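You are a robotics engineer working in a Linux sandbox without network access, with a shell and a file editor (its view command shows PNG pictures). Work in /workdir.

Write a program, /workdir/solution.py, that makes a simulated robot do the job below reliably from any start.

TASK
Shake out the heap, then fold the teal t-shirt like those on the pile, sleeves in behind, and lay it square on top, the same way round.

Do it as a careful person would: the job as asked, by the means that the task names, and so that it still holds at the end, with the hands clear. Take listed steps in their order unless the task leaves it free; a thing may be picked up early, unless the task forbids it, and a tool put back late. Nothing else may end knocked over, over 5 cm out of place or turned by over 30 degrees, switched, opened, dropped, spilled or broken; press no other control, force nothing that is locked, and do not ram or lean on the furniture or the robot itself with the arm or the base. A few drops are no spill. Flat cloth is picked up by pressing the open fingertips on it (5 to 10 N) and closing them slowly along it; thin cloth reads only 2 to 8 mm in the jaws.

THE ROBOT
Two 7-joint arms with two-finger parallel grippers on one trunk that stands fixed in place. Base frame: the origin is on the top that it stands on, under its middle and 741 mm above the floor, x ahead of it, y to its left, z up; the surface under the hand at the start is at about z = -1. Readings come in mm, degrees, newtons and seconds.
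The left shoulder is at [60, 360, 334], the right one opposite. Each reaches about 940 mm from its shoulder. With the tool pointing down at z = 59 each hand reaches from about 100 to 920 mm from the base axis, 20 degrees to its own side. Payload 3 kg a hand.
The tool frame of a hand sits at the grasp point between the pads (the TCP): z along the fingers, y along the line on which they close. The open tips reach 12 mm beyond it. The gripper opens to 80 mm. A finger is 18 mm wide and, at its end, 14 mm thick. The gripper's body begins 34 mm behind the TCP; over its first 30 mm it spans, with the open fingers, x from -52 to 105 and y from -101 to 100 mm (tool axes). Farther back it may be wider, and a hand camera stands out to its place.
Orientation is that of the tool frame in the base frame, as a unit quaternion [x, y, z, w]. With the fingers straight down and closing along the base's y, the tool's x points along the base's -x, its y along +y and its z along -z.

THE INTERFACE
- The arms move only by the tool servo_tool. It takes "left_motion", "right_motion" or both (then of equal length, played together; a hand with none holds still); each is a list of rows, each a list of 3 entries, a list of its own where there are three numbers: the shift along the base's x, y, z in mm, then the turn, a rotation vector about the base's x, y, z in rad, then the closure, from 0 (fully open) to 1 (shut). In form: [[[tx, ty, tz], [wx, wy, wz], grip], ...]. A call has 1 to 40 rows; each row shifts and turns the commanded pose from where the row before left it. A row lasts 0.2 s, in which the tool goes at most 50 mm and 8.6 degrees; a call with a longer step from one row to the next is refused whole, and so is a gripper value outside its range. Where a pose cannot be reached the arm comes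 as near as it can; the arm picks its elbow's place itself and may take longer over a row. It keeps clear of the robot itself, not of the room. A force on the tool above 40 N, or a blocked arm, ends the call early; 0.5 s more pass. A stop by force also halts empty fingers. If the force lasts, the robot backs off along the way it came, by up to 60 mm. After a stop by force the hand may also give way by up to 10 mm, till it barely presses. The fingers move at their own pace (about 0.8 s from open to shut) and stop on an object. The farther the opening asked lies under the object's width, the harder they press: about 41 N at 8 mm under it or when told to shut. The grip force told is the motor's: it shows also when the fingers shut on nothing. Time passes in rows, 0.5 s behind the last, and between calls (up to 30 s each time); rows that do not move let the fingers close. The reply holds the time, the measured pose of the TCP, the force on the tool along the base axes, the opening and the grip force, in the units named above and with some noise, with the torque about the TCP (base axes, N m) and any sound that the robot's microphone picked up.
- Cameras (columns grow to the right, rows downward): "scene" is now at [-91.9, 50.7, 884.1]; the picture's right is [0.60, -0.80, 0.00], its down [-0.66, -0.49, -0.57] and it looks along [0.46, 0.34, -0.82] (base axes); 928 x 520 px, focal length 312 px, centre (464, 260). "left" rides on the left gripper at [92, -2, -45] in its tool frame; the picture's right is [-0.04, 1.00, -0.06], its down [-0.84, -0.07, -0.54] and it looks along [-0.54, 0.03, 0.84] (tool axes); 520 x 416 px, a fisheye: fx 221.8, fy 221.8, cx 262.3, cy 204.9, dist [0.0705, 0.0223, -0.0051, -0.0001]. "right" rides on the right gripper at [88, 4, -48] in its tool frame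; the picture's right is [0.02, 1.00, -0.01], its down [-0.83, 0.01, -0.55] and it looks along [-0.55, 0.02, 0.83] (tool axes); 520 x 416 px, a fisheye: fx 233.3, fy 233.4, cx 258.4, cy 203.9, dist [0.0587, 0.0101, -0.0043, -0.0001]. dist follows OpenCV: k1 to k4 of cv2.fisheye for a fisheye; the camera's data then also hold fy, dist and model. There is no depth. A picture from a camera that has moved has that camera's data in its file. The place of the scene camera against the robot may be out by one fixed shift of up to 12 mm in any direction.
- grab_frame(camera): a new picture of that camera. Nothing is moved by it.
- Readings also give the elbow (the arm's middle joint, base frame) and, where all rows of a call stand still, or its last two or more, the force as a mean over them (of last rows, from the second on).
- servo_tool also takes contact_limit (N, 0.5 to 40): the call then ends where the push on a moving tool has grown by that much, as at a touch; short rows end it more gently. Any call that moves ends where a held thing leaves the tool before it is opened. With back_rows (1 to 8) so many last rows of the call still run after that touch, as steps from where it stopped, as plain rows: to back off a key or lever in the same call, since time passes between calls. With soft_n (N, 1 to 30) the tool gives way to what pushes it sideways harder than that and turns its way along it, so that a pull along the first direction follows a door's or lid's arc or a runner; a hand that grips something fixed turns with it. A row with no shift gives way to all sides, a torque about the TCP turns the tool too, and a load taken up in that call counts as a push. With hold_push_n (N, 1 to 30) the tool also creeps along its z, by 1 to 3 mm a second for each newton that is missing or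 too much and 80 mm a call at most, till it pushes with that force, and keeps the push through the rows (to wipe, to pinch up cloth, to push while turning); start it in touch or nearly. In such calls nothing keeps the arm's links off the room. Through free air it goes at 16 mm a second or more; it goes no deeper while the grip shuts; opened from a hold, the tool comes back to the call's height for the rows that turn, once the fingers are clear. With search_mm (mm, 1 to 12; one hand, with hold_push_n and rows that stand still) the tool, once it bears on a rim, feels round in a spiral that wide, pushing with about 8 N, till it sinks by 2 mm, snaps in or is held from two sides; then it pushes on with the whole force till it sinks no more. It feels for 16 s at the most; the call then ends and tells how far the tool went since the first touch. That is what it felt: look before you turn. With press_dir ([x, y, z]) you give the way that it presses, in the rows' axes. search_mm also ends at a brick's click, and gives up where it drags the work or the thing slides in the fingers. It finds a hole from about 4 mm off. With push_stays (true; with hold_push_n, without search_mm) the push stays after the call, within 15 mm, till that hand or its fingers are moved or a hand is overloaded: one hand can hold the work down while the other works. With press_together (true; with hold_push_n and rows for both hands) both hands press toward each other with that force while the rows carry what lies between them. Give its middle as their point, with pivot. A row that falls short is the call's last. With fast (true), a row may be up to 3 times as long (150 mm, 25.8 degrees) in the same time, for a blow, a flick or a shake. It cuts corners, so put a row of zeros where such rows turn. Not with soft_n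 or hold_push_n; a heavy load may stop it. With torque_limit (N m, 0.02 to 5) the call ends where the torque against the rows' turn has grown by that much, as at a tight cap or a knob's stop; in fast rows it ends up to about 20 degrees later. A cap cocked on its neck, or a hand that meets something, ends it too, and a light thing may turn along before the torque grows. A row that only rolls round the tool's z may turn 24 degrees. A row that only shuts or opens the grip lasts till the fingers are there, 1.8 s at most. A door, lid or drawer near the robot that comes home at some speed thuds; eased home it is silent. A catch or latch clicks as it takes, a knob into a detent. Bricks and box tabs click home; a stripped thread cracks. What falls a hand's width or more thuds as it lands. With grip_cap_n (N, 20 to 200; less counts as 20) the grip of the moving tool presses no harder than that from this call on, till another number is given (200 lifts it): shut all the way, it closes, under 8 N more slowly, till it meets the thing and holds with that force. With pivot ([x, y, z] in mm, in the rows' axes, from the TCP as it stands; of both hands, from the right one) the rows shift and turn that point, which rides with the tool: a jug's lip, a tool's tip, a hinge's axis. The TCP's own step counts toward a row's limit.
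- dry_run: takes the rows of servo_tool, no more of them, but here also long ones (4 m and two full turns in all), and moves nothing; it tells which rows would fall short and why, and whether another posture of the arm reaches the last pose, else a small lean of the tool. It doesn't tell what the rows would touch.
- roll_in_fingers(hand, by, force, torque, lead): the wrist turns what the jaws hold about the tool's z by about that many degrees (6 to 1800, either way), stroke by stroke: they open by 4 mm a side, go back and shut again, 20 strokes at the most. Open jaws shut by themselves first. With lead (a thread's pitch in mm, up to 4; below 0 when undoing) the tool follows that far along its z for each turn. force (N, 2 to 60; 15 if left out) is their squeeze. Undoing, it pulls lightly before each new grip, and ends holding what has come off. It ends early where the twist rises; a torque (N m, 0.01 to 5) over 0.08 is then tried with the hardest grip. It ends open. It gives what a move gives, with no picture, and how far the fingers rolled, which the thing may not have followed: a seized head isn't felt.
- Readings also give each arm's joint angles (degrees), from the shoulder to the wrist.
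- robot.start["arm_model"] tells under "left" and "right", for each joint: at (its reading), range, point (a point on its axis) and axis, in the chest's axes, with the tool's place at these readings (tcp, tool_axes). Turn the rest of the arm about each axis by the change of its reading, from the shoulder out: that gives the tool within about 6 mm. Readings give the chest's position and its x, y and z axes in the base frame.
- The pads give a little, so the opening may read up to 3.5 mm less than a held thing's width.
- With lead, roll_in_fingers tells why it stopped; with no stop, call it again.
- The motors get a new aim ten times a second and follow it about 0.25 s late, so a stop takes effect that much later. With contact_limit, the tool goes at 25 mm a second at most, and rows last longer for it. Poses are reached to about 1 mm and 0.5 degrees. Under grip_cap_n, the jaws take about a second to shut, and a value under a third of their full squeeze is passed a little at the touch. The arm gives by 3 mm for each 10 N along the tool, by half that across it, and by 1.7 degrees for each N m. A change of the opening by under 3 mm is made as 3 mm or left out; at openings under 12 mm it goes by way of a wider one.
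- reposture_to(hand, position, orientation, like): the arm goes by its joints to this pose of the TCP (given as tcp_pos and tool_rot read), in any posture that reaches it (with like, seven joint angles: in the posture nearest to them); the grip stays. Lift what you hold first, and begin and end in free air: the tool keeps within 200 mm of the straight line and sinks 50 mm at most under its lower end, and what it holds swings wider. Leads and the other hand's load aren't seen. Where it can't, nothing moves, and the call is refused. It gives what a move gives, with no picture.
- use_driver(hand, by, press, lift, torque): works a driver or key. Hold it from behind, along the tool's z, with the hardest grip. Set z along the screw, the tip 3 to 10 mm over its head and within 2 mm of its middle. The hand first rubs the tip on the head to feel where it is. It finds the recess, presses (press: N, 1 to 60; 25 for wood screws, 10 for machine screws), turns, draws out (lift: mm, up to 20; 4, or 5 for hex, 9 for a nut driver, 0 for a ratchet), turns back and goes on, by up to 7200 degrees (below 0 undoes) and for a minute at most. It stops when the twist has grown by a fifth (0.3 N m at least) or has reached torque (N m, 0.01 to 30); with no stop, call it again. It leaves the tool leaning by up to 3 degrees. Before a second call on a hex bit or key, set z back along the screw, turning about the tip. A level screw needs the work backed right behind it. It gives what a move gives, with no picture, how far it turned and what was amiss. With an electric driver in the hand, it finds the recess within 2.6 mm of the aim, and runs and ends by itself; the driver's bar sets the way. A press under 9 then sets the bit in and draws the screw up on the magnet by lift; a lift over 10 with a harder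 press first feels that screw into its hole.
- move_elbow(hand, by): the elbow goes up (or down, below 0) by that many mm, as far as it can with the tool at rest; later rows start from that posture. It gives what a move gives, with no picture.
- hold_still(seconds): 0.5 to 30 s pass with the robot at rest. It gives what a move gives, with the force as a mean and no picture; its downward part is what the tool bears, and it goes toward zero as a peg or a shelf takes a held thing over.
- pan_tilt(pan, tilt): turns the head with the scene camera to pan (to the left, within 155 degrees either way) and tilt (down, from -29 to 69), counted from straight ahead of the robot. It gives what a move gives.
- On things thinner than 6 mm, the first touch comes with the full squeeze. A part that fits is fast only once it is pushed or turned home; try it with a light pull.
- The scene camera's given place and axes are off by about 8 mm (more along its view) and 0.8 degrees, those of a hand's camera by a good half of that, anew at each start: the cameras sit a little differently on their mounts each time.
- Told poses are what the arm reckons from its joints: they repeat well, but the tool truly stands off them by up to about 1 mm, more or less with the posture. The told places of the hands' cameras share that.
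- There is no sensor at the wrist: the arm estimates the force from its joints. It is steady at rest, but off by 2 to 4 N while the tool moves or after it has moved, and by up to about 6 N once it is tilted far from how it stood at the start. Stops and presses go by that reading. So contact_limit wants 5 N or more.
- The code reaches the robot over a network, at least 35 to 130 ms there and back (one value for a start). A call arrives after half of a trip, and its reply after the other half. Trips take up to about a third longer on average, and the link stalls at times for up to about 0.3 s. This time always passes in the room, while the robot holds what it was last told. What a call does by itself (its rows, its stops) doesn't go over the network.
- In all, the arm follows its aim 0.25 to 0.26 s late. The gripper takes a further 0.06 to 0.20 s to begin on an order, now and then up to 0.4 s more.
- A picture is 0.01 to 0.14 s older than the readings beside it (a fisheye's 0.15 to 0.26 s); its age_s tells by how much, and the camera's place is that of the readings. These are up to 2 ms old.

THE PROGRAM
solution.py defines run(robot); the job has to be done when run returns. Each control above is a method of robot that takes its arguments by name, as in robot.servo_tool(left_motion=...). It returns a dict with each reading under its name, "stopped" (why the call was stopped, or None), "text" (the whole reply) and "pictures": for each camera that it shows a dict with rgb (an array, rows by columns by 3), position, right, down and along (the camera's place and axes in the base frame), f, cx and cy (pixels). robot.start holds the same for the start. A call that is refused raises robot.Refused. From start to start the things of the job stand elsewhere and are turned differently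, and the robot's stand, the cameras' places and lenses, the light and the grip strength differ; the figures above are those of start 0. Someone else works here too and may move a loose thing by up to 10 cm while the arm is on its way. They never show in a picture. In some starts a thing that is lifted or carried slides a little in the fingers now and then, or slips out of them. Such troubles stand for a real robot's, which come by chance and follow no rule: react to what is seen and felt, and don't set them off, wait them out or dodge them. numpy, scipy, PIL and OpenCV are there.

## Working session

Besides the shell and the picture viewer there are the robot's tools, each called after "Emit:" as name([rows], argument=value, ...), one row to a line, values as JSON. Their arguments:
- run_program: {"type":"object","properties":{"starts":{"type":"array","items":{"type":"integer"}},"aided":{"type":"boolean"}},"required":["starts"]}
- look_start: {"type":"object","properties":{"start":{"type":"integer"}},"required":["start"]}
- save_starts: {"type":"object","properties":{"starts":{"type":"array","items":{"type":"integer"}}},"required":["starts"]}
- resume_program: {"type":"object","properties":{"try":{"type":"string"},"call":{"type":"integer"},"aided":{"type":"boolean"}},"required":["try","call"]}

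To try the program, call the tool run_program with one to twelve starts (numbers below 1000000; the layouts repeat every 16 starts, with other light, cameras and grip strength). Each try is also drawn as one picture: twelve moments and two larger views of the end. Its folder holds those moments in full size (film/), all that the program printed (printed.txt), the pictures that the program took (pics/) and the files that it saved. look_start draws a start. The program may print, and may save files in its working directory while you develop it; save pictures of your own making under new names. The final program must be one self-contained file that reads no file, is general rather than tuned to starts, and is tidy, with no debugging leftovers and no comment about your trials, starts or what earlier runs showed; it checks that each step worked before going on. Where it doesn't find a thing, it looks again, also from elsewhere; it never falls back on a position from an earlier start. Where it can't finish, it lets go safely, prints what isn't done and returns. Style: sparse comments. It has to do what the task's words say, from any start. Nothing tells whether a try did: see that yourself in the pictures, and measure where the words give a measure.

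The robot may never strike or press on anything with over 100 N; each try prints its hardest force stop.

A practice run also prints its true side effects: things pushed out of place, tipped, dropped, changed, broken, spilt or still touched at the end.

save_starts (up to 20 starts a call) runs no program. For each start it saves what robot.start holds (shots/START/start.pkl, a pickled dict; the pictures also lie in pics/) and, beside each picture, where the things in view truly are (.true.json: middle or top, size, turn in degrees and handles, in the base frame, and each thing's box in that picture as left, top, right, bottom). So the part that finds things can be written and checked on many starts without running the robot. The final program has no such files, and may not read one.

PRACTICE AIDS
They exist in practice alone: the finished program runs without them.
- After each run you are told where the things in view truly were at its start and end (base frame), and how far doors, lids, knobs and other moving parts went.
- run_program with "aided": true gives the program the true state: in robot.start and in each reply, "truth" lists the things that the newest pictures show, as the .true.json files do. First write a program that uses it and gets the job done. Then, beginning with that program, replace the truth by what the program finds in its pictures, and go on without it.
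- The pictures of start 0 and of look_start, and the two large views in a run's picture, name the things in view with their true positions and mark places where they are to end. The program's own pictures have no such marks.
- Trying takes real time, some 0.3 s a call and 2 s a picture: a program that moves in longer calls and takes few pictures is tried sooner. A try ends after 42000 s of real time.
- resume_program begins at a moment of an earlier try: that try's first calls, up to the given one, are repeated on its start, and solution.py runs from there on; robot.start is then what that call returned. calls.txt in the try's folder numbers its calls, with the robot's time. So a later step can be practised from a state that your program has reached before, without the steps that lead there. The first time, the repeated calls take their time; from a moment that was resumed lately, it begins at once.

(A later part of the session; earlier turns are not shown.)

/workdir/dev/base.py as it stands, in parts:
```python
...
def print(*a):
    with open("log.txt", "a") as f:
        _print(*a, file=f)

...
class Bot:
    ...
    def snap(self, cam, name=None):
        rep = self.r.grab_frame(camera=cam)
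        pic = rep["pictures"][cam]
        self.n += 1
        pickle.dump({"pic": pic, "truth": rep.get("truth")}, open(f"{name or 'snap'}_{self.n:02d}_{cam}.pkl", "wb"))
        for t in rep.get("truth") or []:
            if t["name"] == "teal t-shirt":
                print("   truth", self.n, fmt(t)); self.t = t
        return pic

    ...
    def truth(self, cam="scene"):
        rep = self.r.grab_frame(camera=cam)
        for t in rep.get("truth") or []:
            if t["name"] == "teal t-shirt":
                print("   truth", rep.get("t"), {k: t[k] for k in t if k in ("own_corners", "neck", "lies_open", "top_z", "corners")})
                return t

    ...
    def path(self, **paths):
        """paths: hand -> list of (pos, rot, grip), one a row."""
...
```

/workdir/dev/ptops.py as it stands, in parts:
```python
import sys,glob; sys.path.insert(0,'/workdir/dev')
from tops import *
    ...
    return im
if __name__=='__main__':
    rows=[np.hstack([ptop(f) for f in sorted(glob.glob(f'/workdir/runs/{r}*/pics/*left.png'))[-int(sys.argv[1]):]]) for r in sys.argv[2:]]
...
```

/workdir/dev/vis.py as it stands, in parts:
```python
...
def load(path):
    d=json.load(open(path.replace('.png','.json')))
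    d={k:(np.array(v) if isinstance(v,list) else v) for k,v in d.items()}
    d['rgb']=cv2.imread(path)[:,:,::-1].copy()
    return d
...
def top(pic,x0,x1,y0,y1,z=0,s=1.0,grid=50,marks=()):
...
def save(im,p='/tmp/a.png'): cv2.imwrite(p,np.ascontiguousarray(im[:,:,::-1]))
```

View /tmp/a.png

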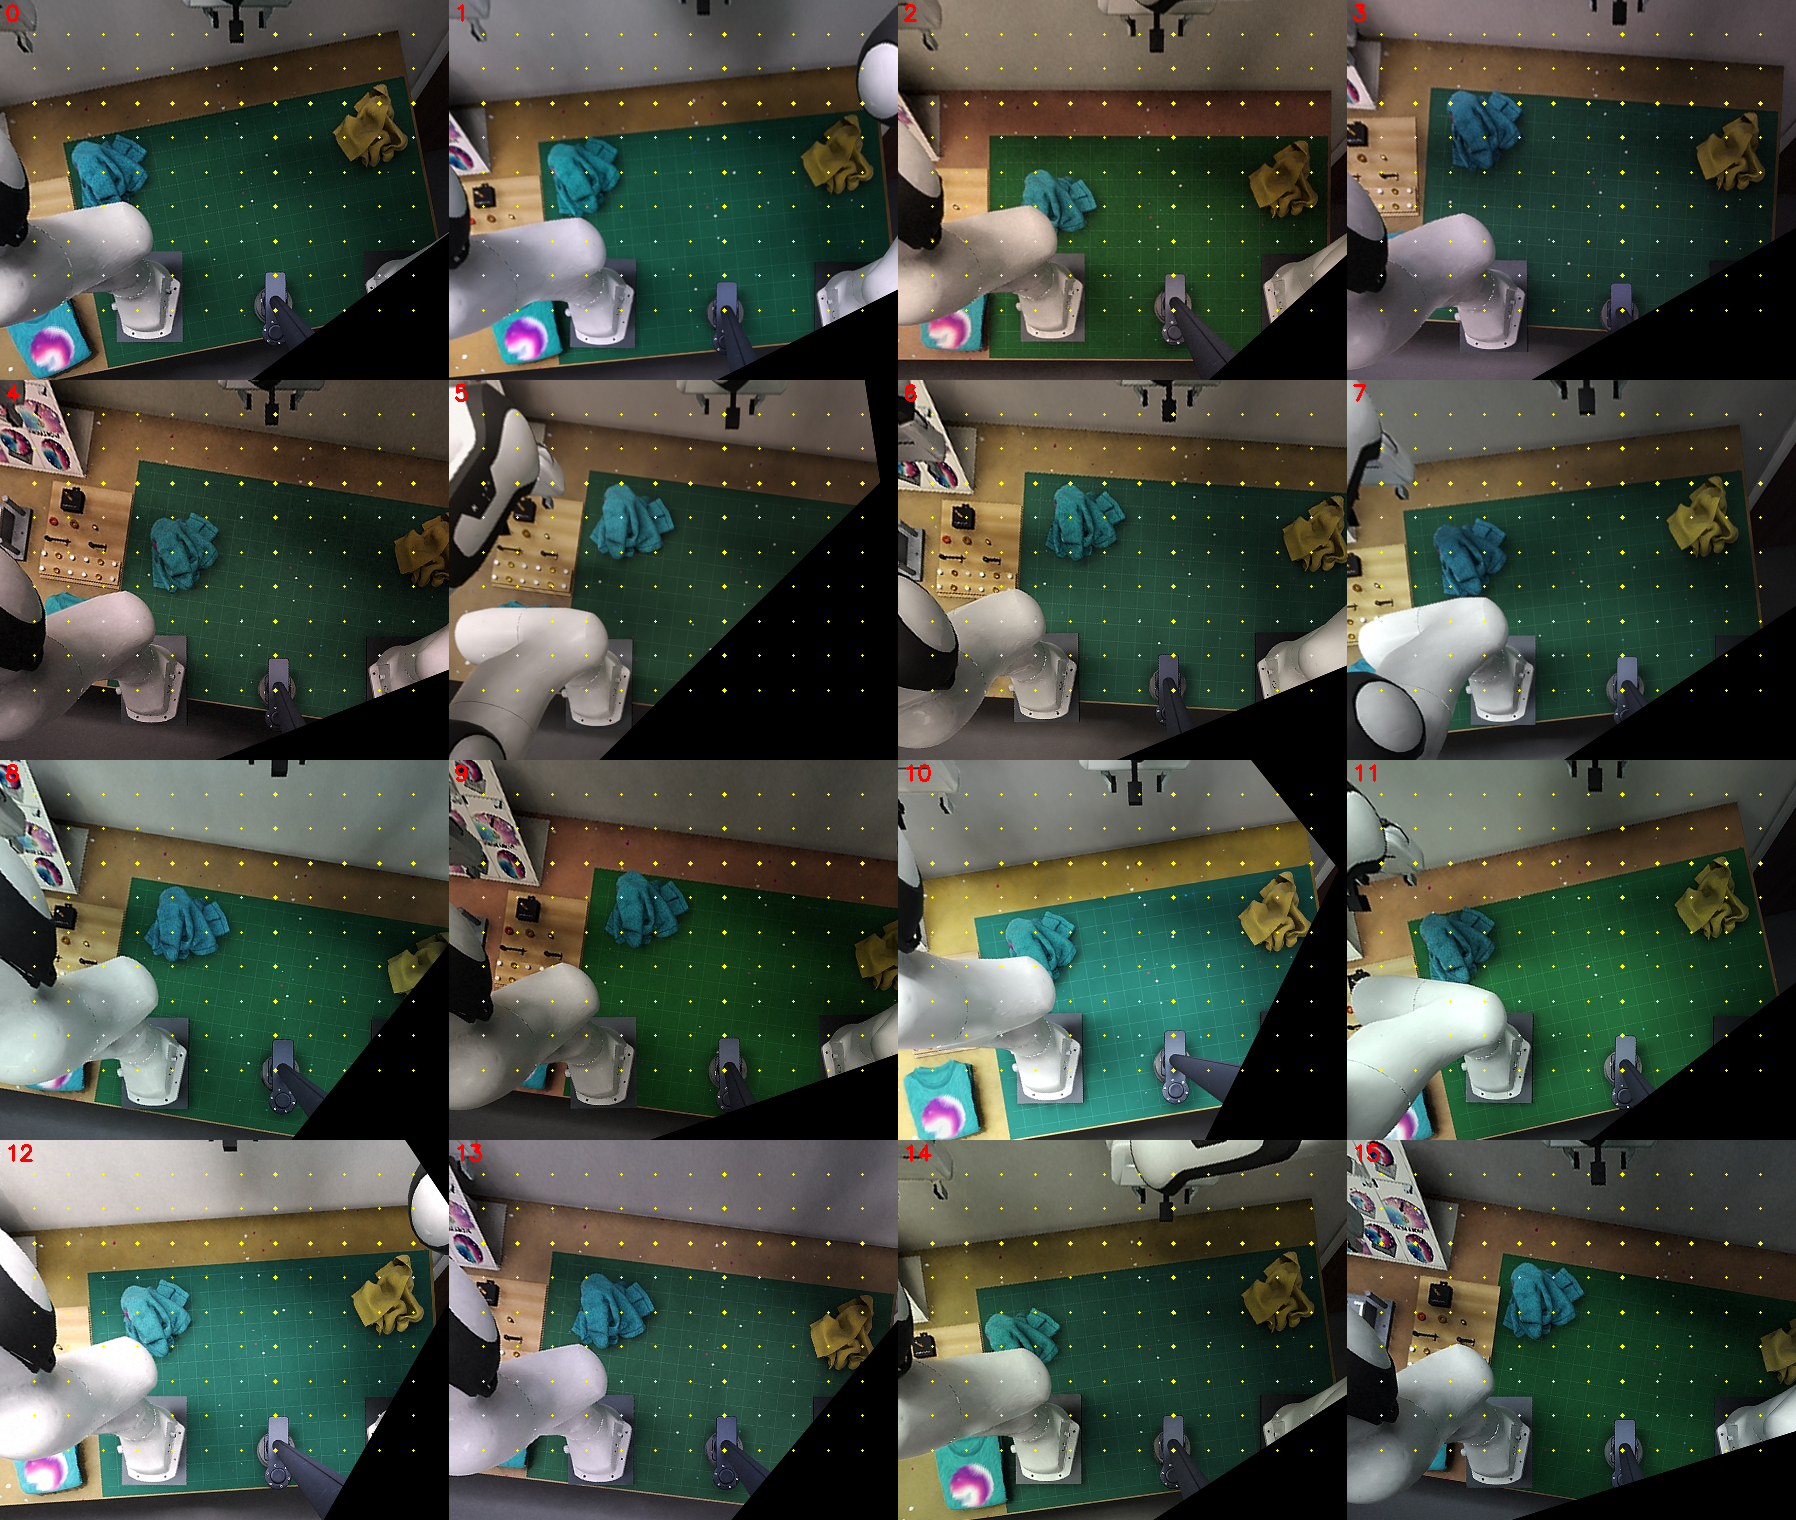

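Emit:
save_starts(starts=[16,17,18,19,20,21,22,23,24,25,26,27,28,29,30,31,32,33,34,35])

```text
shots/16: start.pkl, pics/000_scene.true.json, pics/000_right.true.json, pics/000_left.true.json
shots/17: start.pkl, pics/000_scene.true.json, pics/000_right.true.json, pics/000_left.true.json
shots/18: start.pkl, pics/000_scene.true.json, pics/000_right.true.json, pics/000_left.true.json
shots/19: start.pkl, pics/000_scene.true.json, pics/000_right.true.json, pics/000_left.true.json
shots/20: start.pkl, pics/000_scene.true.json, pics/000_right.true.json, pics/000_left.true.json
shots/21: start.pkl, pics/000_scene.true.json, pics/000_right.true.json, pics/000_left.true.json
shots/22: start.pkl, pics/000_scene.true.json, pics/000_right.true.json, pics/000_left.true.json
shots/23: start.pkl, pics/000_scene.true.json, pics/000_right.true.json, pics/000_left.true.json
shots/24: start.pkl, pics/000_scene.true.json, pics/000_right.true.json, pics/000_left.true.json
shots/25: start.pkl, pics/000_scene.true.json, pics/000_right.true.json, pics/000_left.true.json
shots/26: start.pkl, pics/000_scene.true.json, pics/000_right.true.json, pics/000_left.true.json
shots/27: start.pkl, pics/000_scene.true.json, pics/000_right.true.json, pics/000_left.true.json
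shots/28: start.pkl, pics/000_scene.true.json, pics/000_right.true.json, pics/000_left.true.json
shots/29: start.pkl, pics/000_scene.true.json, pics/000_right.true.json, pics/000_left.true.json
shots/30: start.pkl, pics/000_scene.true.json, pics/000_right.true.json, pics/000_left.true.json
shots/31: start.pkl, pics/000_scene.true.json, pics/000_right.true.json, pics/000_left.true.json
shots/32: start.pkl, pics/000_scene.true.json, pics/000_right.true.json, pics/000_left.true.json
shots/33: start.pkl, pics/000_scene.true.json, pics/000_right.true.json, pics/000_left.true.json
shots/34: start.pkl, pics/000_scene.true.json, pics/000_right.true.json, pics/000_left.true.json
shots/35: start.pkl, pics/000_scene.true.json, pics/000_right.true.json, pics/000_left.true.json
```

Emit:
save_starts(starts=[36,37,38,39,40,41,42,43,44,45,46,47,48,49,50,51,52,53,54,55])

```text
shots/36: start.pkl, pics/000_scene.true.json, pics/000_right.true.json, pics/000_left.true.json
shots/37: start.pkl, pics/000_scene.true.json, pics/000_right.true.json, pics/000_left.true.json
shots/38: start.pkl, pics/000_scene.true.json, pics/000_right.true.json, pics/000_left.true.json
shots/39: start.pkl, pics/000_scene.true.json, pics/000_right.true.json, pics/000_left.true.json
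shots/40: start.pkl, pics/000_scene.true.json, pics/000_right.true.json, pics/000_left.true.json
shots/41: start.pkl, pics/000_scene.true.json, pics/000_right.true.json, pics/000_left.true.json
shots/42: start.pkl, pics/000_scene.true.json, pics/000_right.true.json, pics/000_left.true.json
shots/43: start.pkl, pics/000_scene.true.json, pics/000_right.true.json, pics/000_left.true.json
shots/44: start.pkl, pics/000_scene.true.json, pics/000_right.true.json, pics/000_left.true.json
shots/45: start.pkl, pics/000_scene.true.json, pics/000_right.true.json, pics/000_left.true.json
shots/46: start.pkl, pics/000_scene.true.json, pics/000_right.true.json, pics/000_left.true.json
shots/47: start.pkl, pics/000_scene.true.json, pics/000_right.true.json, pics/000_left.true.json
shots/48: start.pkl, pics/000_scene.true.json, pics/000_right.true.json, pics/000_left.true.json
shots/49: start.pkl, pics/000_scene.true.json, pics/000_right.true.json, pics/000_left.true.json
shots/50: start.pkl, pics/000_scene.true.json, pics/000_right.true.json, pics/000_left.true.json
shots/51: start.pkl, pics/000_scene.true.json, pics/000_right.true.json, pics/000_left.true.json
shots/52: start.pkl, pics/000_scene.true.json, pics/000_right.true.json, pics/000_left.true.json
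shots/53: start.pkl, pics/000_scene.true.json, pics/000_right.true.json, pics/000_left.true.json
shots/54: start.pkl, pics/000_scene.true.json, pics/000_right.true.json, pics/000_left.true.json
shots/55: start.pkl, pics/000_scene.true.json, pics/000_right.true.json, pics/000_left.true.json
```

```bash
cd /workdir && python3 - <<'E' && echo ok
import sys,glob,json,pickle; sys.path.insert(0,'dev')
from vis import *
ims=[]
for i in range(56):
    s=pickle.load(open(f'shots/{i}/start.pkl','rb'))
    d=json.load(open(f'shots/{i}/pics/000_scene.true.json'))
    t=[t for t in d['things'] if t['name']=='teal t-shirt'][0]; c=t['centre']; o=np.array(t['own_corners'])
    im=top(s['pictures']['left'],c[0]-190,c[0]+190,c[1]-220,c[1]+160,z=0,s=1.7,grid=0)
    cv2.putText(im,str(i),(5,20),0,.7,(255,0,0),2)
    ims.append(im)
    if i>=16: print(i,i%16,c[:2],t['top_z'],round(np.linalg.norm(o[2]-o[3])),round(np.linalg.norm(o[0]-o[1])),end=' | ')
save(np.vstack([np.hstack(ims[i:i+8]) for i in range(0,56,8)]))
E
```

```text
16 0 [365.0, 460.0] 110.0 204 72 | 17 1 [388.0, 414.0] 106.0 204 72 | 18 2 [291.0, 349.0] 109.0 205 73 | 19 3 [516.0, 381.0] 106.0 204 73 | 20 4 [388.0, 273.0] 104.0 204 73 | 21 5 [483.0, 270.0] 105.0 204 72 | 22 6 [467.0, 244.0] 105.0 205 73 | 23 7 [375.0, 449.0] 108.0 204 73 | 24 8 [411.0, 272.0] 103.0 204 73 | 25 9 [447.0, 231.0] 111.0 204 73 | 26 10 [331.0, 378.0] 101.0 204 73 | 27 11 [338.0, 477.0] 102.0 204 72 | 28 12 [369.0, 353.0] 110.0 203 73 | 29 13 [387.0, 326.0] 107.0 204 73 | 30 14 [291.0, 431.0] 101.0 204 73 | 31 15 [418.0, 235.0] 109.0 204 73 | 32 0 [365.0, 460.0] 110.0 204 72 | 33 1 [388.0, 414.0] 106.0 204 72 | 34 2 [291.0, 349.0] 109.0 205 73 | 35 3 [516.0, 381.0] 106.0 204 73 | 36 4 [388.0, 273.0] 104.0 204 73 | 37 5 [483.0, 270.0] 105.0 204 72 | 38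 6 [467.0, 244.0] 105.0 205 73 | 39 7 [375.0, 449.0] 108.0 204 73 | 40 8 [411.0, 272.0] 103.0 204 73 | 41 9 [447.0, 231.0] 111.0 204 73 | 42 10 [332.0, 378.0] 101.0 204 73 | 43 11 [338.0, 477.0] 102.0 204 72 | 44 12 [369.0, 353.0] 110.0 204 73 | 45 13 [387.0, 326.0] 107.0 204 73 | 46 14 [291.0, 431.0] 101.0 204 73 | 47 15 [418.0, 235.0] 109.0 204 73 | 48 0 [365.0, 460.0] 110.0 204 72 | 49 1 [388.0, 414.0] 106.0 204 72 | 50 2 [291.0, 349.0] 109.0 205 73 | 51 3 [516.0, 381.0] 106.0 204 73 | 52 4 [388.0, 273.0] 104.0 204 73 | 53 5 [483.0, 270.0] 105.0 204 72 | 54 6 [467.0, 243.0] 105.0 204 73 | 55 7 [375.0, 449.0] 108.0 204 73 | ok
```

View /tmp/a.png

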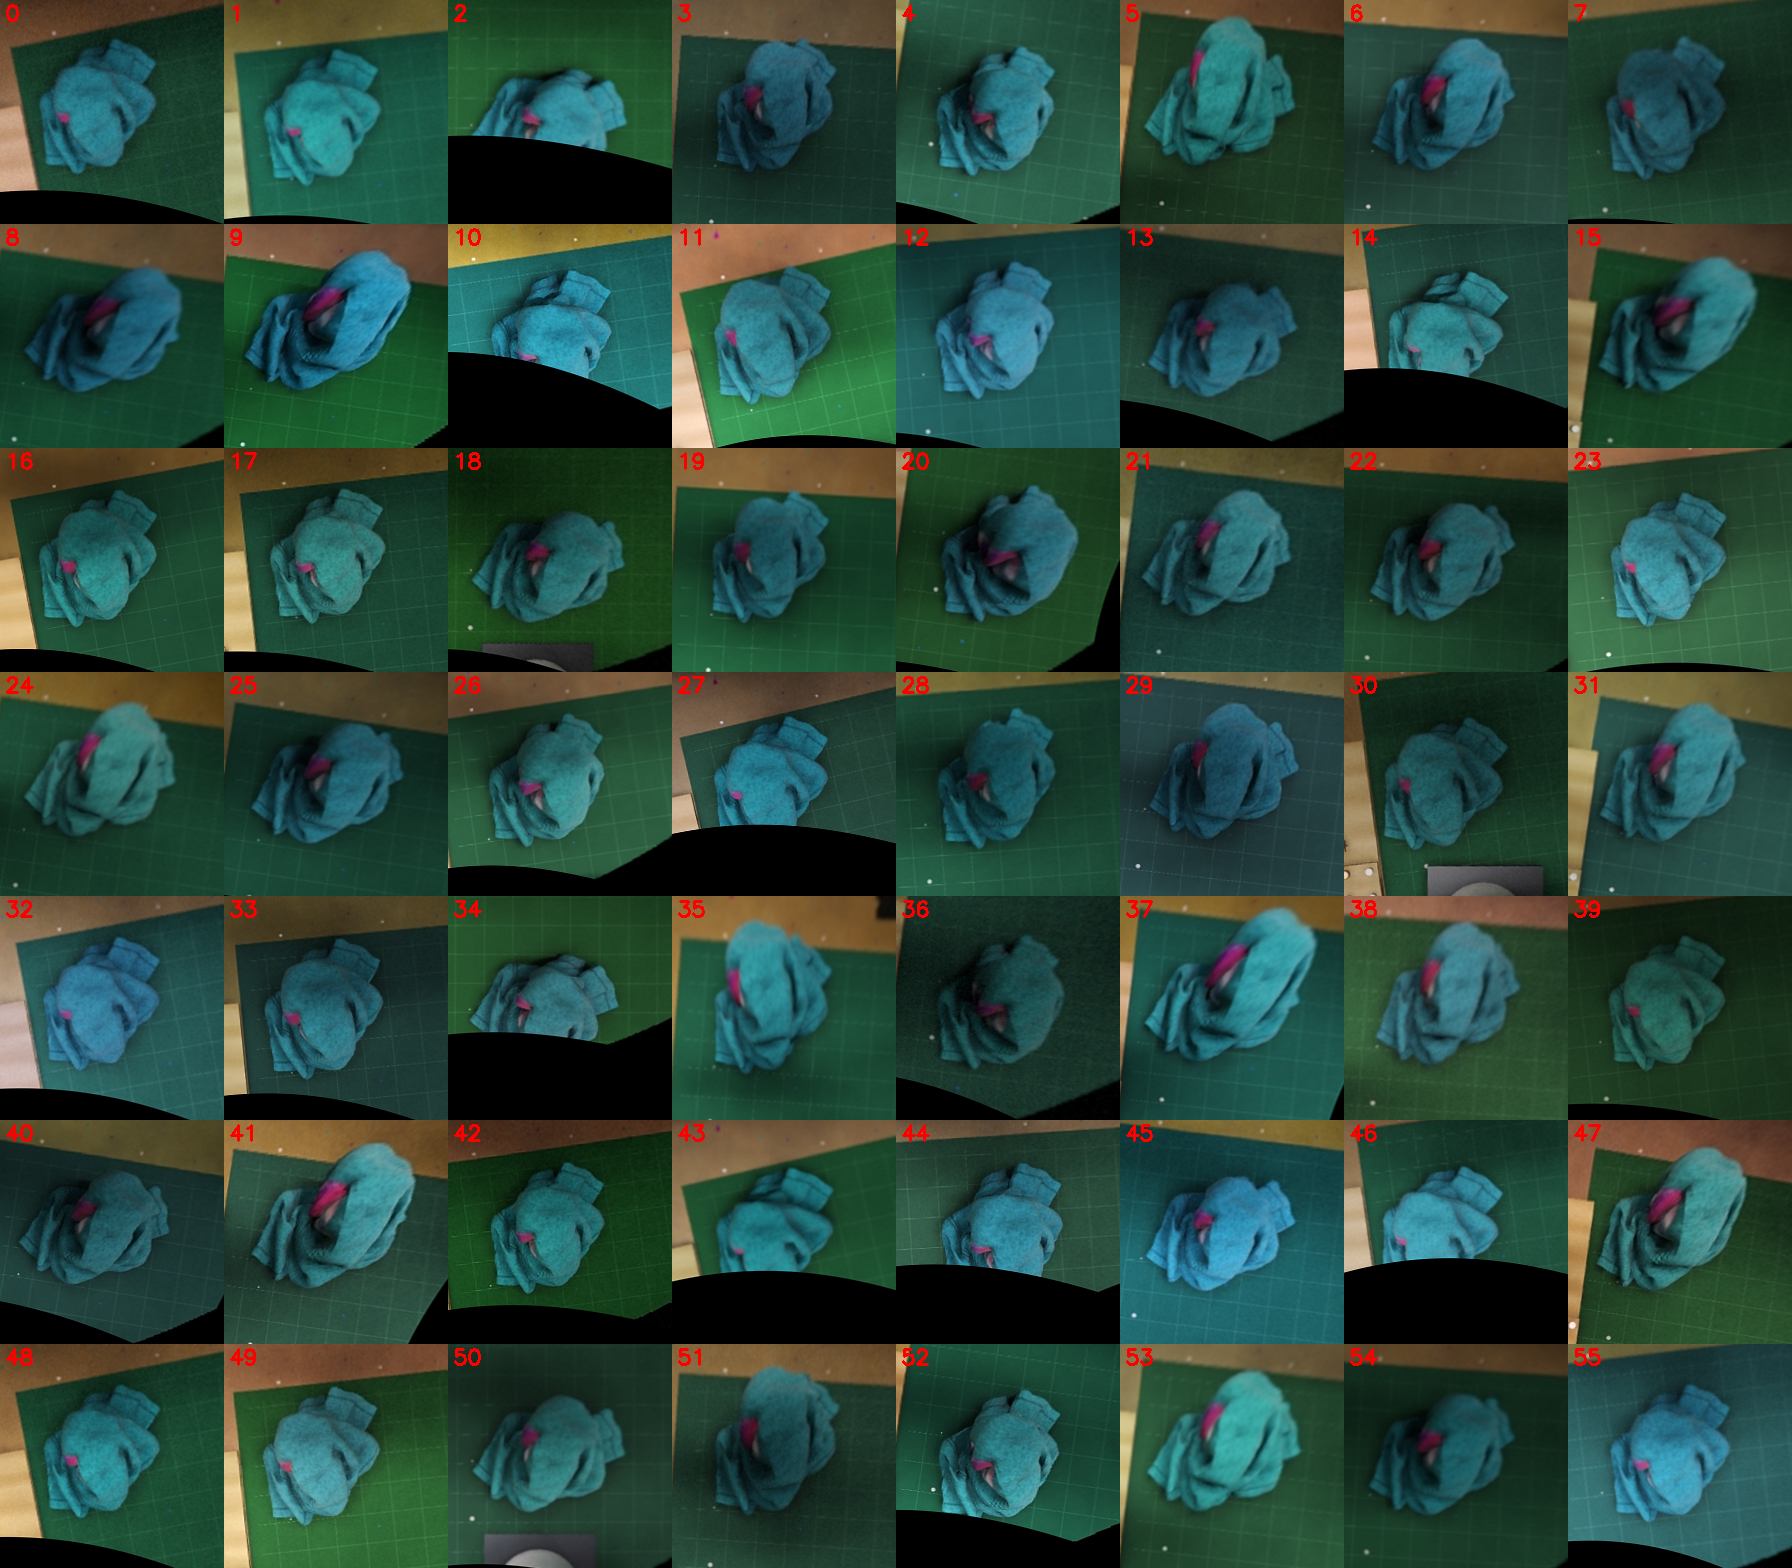

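```bash
cd /workdir && python3 - <<'E' && echo ok
import sys,glob,json,pickle; sys.path.insert(0,'dev')
from vis import *
res=[]
for i in range(56):
    s=pickle.load(open(f'shots/{i}/start.pkl','rb'))
    d=json.load(open(f'shots/{i}/pics/000_scene.true.json'))
    t=[t for t in d['things'] if t['name']=='teal t-shirt'][0]; c=t['centre']
    im=top(s['pictures']['left'],c[0]-190,c[0]+190,c[1]-300,c[1]+160,z=0,s=1.5,grid=0)
    f=cv2.GaussianBlur(im.astype(np.float32),(0,0),1.2)+1
    R,G,B=f.transpose(2,0,1); h=(B-G)/np.maximum(np.maximum(G,B)-R,4)
    a=h[100:140,80:130][G[100:140,80:130]>20]; b=h[80:140,220:290][G[80:140,220:290]>12]
    res.append((np.median(a)-np.median(b),i,np.median(a),a.std(),np.median(b),b.std(),im,h,np.log(np.maximum((G+B)/2-R,2))))
res.sort(key=lambda r:r[0])
for r in res[:10]+res[-2:]: print(np.round(r[:6],2))
print('shirt hue range',min(r[2] for r in res),max(r[2] for r in res),'mat',min(r[4] for r in res),max(r[4] for r in res))
g=lambda v:np.repeat(np.clip(v*255,0,255).astype(np.uint8)[...,None],3,2)
save(np.hstack([np.vstack([r[6],g((r[7]-r[4])/r[0]*.4+.3),g((r[8]-2.5)/3)]) for r in res[:6]]))
E
```

```text
[ 0.21 10.    0.18  0.01 -0.03  0.01]
[2.10e-01 5.50e+01 2.30e-01 2.28e+00 2.00e-02 1.00e-02]
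[2.3e-01 2.9e+01 2.7e-01 3.4e-01 4.0e-02 2.0e-02]
[ 2.4e-01  4.0e+01  1.3e-01  9.2e-01 -1.1e-01  3.0e-02]
[2.60e-01 4.50e+01 3.00e-01 3.48e+00 4.00e-02 2.00e-02]
[ 3.00e-01  1.20e+01  2.50e-01  2.36e+00 -5.00e-02  1.00e-02]
[ 0.3  21.    0.1   1.3  -0.19  0.03]
[ 3.0e-01  3.7e+01  1.4e-01  3.2e-01 -1.7e-01  1.0e-02]
[ 3.10e-01  3.10e+01  1.30e-01  1.63e+00 -1.70e-01  2.00e-02]
[ 3.40e-01  3.30e+01  1.70e-01  1.02e+00 -1.70e-01  3.00e-02]
[ 1.06 18.    0.05  2.3  -1.01  0.02]
[ 1.15e+00  2.00e+01  2.90e-01  2.47e+00 -8.60e-01  1.00e-02]
shirt hue range -0.17692088 0.29930505 mat -1.0068532 0.041780148
ok
```

View /tmp/a.png

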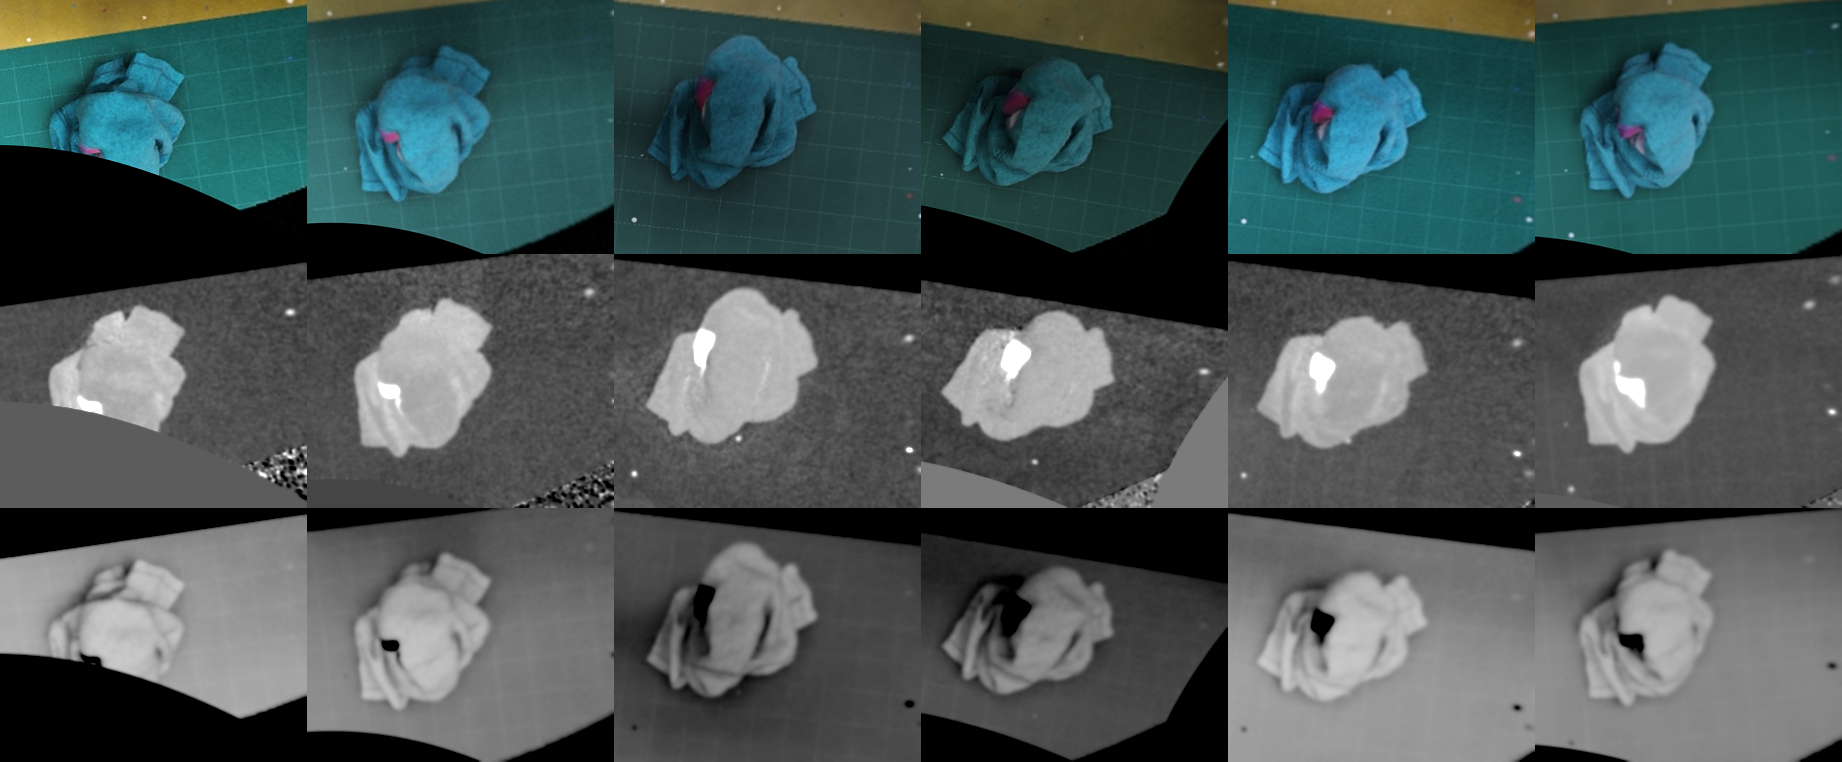

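```bash
mkdir -p /workdir/src && cd /workdir && cat > src/a_vision.py <<'E'
"""Shake out a teal t-shirt, fold it like those on the pile and lay it on top."""
import re

import cv2
import numpy as np
from scipy import ndimage
from scipy.spatial.transform import Rotation as Rot
import sys; sys.path.insert(0, "/workdir/dev")  # DBG
def note(*a): open("log.txt", "a").write(" ".join(str(np.round(x, 1).tolist()) if isinstance(x, (np.ndarray, float, np.floating)) else str(x) for x in a) + "\n")  # DBG

HANDS = ("left", "right")
SHOULDER = {"left": np.array([60.0, 360.0]), "right": np.array([60.0, -360.0])}
RES = 1.5  # mm to a pixel in plan views


class Setback(Exception):
    """A step did not work out."""


def unit(degrees):
    return np.array([np.cos(np.radians(degrees)), np.sin(np.radians(degrees))])


def heading(v):
    return np.degrees(np.arctan2(v[..., 1], v[..., 0]))


def wrap(degrees, period=360):
    return (degrees + period / 2) % period - period / 2


def length(v):
    return np.linalg.norm(v, axis=-1)


class Frame:
    """Plane coordinates: along a heading, and to the left of it."""

    def __init__(self, origin, angle):
        self.origin, self.angle = np.array(origin, float), float(angle)
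        self.axes = np.array([unit(angle), unit(angle + 90)])

    def world(self, along, across):
        return self.origin + np.stack([along, across], -1) @ self.axes

    def local(self, xy):
        return (xy - self.origin) @ self.axes.T


# ---------------------------------------------------------------- seeing

def project(pic, points):
    d = points - np.array(pic["position"])
    x, y, z = (d @ np.array(pic[k]) for k in ("right", "down", "along"))
    r = np.hypot(x, y) + 1e-9
    t = np.arctan2(r, z)
    if pic.get("model") == "fisheye":
        off = t * (1 + sum(k * t ** (2 * i + 2) for i, k in enumerate(pic["dist"])))
    else:
        off = np.tan(t)
    off = np.where(t < 1.15, off, 20) / r
    return pic["cx"] + pic["f"] * off * x, pic["cy"] + pic.get("fy", pic["f"]) * off * y


def tints(rgb):
    """Which pixels are green to blue, how blue these are, and which are pink."""
    r, g, b = cv2.GaussianBlur(rgb.astype(np.float32), (0, 0), 1).transpose(2, 0, 1)
    top = np.maximum(g, b)
    hue = (b - g) / np.maximum(top - r, 4)
    cool = (top - r > 0.16 * top + 2) & (hue > -1.6) & (hue < 0.6)
    return cool, hue, (r > 1.25 * g + 8) & (b > 1.12 * g + 6)


def teal_band(rgb):
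    """The shirt is the bluer of the picture's two cool colours; the other is the mat."""
    cool, hue, _ = tints(rgb)
    hue = hue[ndimage.binary_erosion(cool, iterations=3) & (rgb[..., 1] > 25)]
    if len(hue) < 500:
        raise Setback("the camera shows neither mat nor shirt")
    hue = np.sort(hue)
    n = np.arange(1, len(hue))
    k = np.argmax(np.cumsum(hue - hue.mean())[:-1] ** 2 / (n * (len(hue) - n))) + 1
    mat, shirt = np.median(hue[:k]), np.median(hue[k:])
    return mat + max(0.58 * (shirt - mat), 0.09), shirt + 0.3


def disc(mm):
    n = 2 * int(mm / RES / 2) + 1
    return cv2.getStructuringElement(cv2.MORPH_ELLIPSE, (n, n))


def opened(mask, mm):
    return cv2.morphologyEx(mask.astype(np.uint8), cv2.MORPH_OPEN, disc(mm)) > 0


def closed(mask, mm):
    return cv2.morphologyEx(mask.astype(np.uint8), cv2.MORPH_CLOSE, disc(mm)) > 0


def blobs(mask, least):
    """Connected parts of at least that many square mm, the largest first."""
    labels, _ = ndimage.label(mask)
    areas = np.bincount(labels.ravel())[1:] * RES ** 2
    return [labels == i + 1 for i in np.argsort(-areas) if areas[i] >= least]


class Plan:
    """A picture laid out on a level plane, with the cloth marked."""

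    def __init__(self, pic, z, centre, half):
        steps = np.arange(-half, half, RES)
        self.xy = np.stack(np.meshgrid(steps + centre[0], steps + centre[1], indexing="ij"), -1)
        u, v = project(pic, np.dstack([self.xy, np.full(self.xy.shape[:2], z)]))
        rgb = np.ascontiguousarray(pic["rgb"])
        self.rgb = cv2.remap(rgb, u.astype(np.float32), v.astype(np.float32), cv2.INTER_CUBIC)
        self.cool, hue, pink = tints(self.rgb)
        low, high = teal_band(rgb)
        self.mat = self.cool & (hue <= low)
        self.teal = opened(self.cool & (hue > low) & (hue < high), 4)
        self.pink = opened(pink, 10)
        cloth = self.teal.astype(np.uint8)
        for patch in blobs(self.pink, 200):
            cv2.fillConvexPoly(cloth, cv2.convexHull(cv2.findNonZero(patch.astype(np.uint8))), 1)
        parts = blobs(ndimage.binary_fill_holes(closed(cloth, 7)), 6000)
        self.cloths = [p for p in parts if self.teal[p].mean() > 0.35]

    def outline(self, mask):
        """The blob's edge, anticlockwise, with a point at each mm."""
        rings, _ = cv2.findContours(mask.astype(np.uint8), cv2.RETR_EXTERNAL, cv2.CHAIN_APPROX_NONE)
        ring = max(rings, key=len)[:, 0]
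        points = ndimage.gaussian_filter1d(self.xy[ring[:, 1], ring[:, 0]], 1.2, axis=0, mode="wrap")
        if cv2.contourArea(points.astype(np.float32), True) < 0:
            points = points[::-1]
        run = np.r_[0, np.cumsum(length(np.diff(points, axis=0)))]
        return np.stack([np.interp(np.arange(run[-1]), run, c) for c in points.T], -1)


def turning(outline, span):
    ahead, behind = np.roll(outline, -span, 0) - outline, outline - np.roll(outline, span, 0)
    return wrap(heading(ahead) - heading(behind)), heading(ahead - behind)


def corners(outline):
    """Convex corners as (place, inward heading, sharpness): cut corners are sharp, folds round."""
    near, _ = turning(outline, 9)
    wide, inward = turning(outline, 22)
    sharp = np.minimum(near, 85) - 0.5 * np.maximum(wide - near - 8, 0)
    both = near + wide
    peaks = (both == ndimage.maximum_filter1d(both, 35, mode="wrap")) & (wide > 28)
    return [(outline[i], inward[i], sharp[i]) for i in np.flatnonzero(peaks)]


def straight_edge(points, facing, spread):
    """The outward heading and the offset of the line that most points lie on."""
    best = (0, facing, 0.0)
    for angle in np.arange(facing - spread, facing + spread + 0.1, 1.0):
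        d = np.sort(points @ unit(angle))
        count = np.searchsorted(d, d + 7) - np.arange(len(d))
        if count.max() > best[0]:
            best = (count.max(), angle, d[count.argmax()] + 3.5)
    on = points[np.abs(points @ unit(best[1]) - best[2]) < 6]
    normal = np.linalg.svd(on - on.mean(0), full_matrices=False)[2][1]
    angle = facing + wrap(heading(normal) - facing, 180)
    return angle, on.mean(0) @ unit(angle)


def find_hem(outline):
    """The two corners of a hem that lies free with the body straight behind it, or None."""
    found, best = None, 0.88
    tips = [c for c in corners(outline) if c[2] > 30]
    shape = outline.astype(np.float32)
    for a in tips:
        for b in tips:
            width = length(b[0] - a[0])
            if not 255 < width < 360:
                continue
            frame = Frame(a[0], heading(b[0] - a[0]))
            if max(abs(wrap(a[1] - frame.angle - 45)), abs(wrap(b[1] - frame.angle - 135))) > 28:
                continue
            k = np.linspace(0, 1, 20)
            rim = np.vstack([frame.world(width * k, 0 * k), frame.world(8 * k, 190 * k),
                             frame.world(width - 8 * k, 190 * k)])
            off = np.abs([cv2.pointPolygonTest(shape, tuple(map(float, p)), True) for p in rim])
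            score = np.mean(off < 24) - off.mean() / 400
            if score > best and frame.local(outline)[:, 1].max() > 280:
                found, best = (a, b), score
    return found
E
cat > dev/t1.py <<'E'
import sys,glob,json,pickle,time; sys.path[:0]=['/workdir/dev','/workdir/src']
from a_vision import *
import vis
def draw(pl,marks=(),lines=(),k=1):
    im=pl.rgb.copy()
    im=cv2.resize(im,None,fx=k,fy=k,interpolation=cv2.INTER_CUBIC)[::-1,::-1].copy()
    P=lambda p:tuple(int(v) for v in ((pl.xy[-1,-1]-p[:2])/RES*k+k/2)[::-1])
    for c in pl.cloths:
        o=pl.outline(c)
        for p in o[::4]: cv2.circle(im,P(p),0,(255,255,0),-1)
        for p,a,s in corners(o):
            cv2.line(im,P(p),P(p+20*unit(a)),(255,0,0),1); cv2.putText(im,str(int(s)),P(p),0,.45,(255,255,255),1)
        h=find_hem(o)
        if h: cv2.line(im,P(h[0][0]),P(h[1][0]),(255,0,255),2)
    for m in marks: cv2.circle(im,P(np.array(m)),4,(255,128,0),1)
    return im
def grid(ims,n):
    ims=list(ims)
    while len(ims)%n: ims.append(ims[0]*0)
    return np.vstack([np.hstack(ims[i:i+n]) for i in range(0,len(ims),n)])
if __name__=='__main__':
    ims=[]
    for r in ['003_start0','008_start4','008_start9','008_start11','008_start15']:
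        d=pickle.load(open(sorted(glob.glob(f'runs/{r}/*_left.pkl'))[0],'rb'))
        c=[x for x in d['truth'] if x['name']=='teal t-shirt'][0]['centre']
        ims.append(draw(Plan(d['pic'],3,c,180),k=1.6))
    for i in (1,7,12,23,30,32,33,39,45,55):
        s=pickle.load(open(f'shots/{i}/start.pkl','rb'))
        c=[t for t in json.load(open(f'shots/{i}/pics/000_scene.true.json'))['things'] if t['name']=='teal t-shirt'][0]['centre']
        ims.append(draw(Plan(s['pictures']['left'],3,c,180),k=1.6))
    for r in ('007','012','014','015','029'):
        t0=time.time()
        ims.append(draw(Plan(vis.load(sorted(glob.glob(f'runs/{r}*/pics/*right.png'))[-1]),3,(380,60),360),k=.8)); print(time.time()-t0)
    vis.save(grid(ims,5))
E
python3 dev/t1.py; grep -ho "lies_open': [0-9.]*" runs/01[2-8]*/printed.txt runs/01[2-8]*/log.txt 2>/dev/null | tr '\n' ' '
```

```text
0.05626845359802246
0.04451394081115723
0.04047513008117676
0.04607725143432617
0.03919792175292969
lies_open': 0.68 lies_open': 0.74 lies_open': 0.63 lies_open': 0.63 lies_open': 0.5 lies_open': 0.51 lies_open': 0.51 lies_open': 0.74 lies_open': 0.75 lies_open': 0.72 lies_open': 0.57 lies_open': 0.75 lies_open': 0.75 lies_open': 0.87 lies_open': 0.91 
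```

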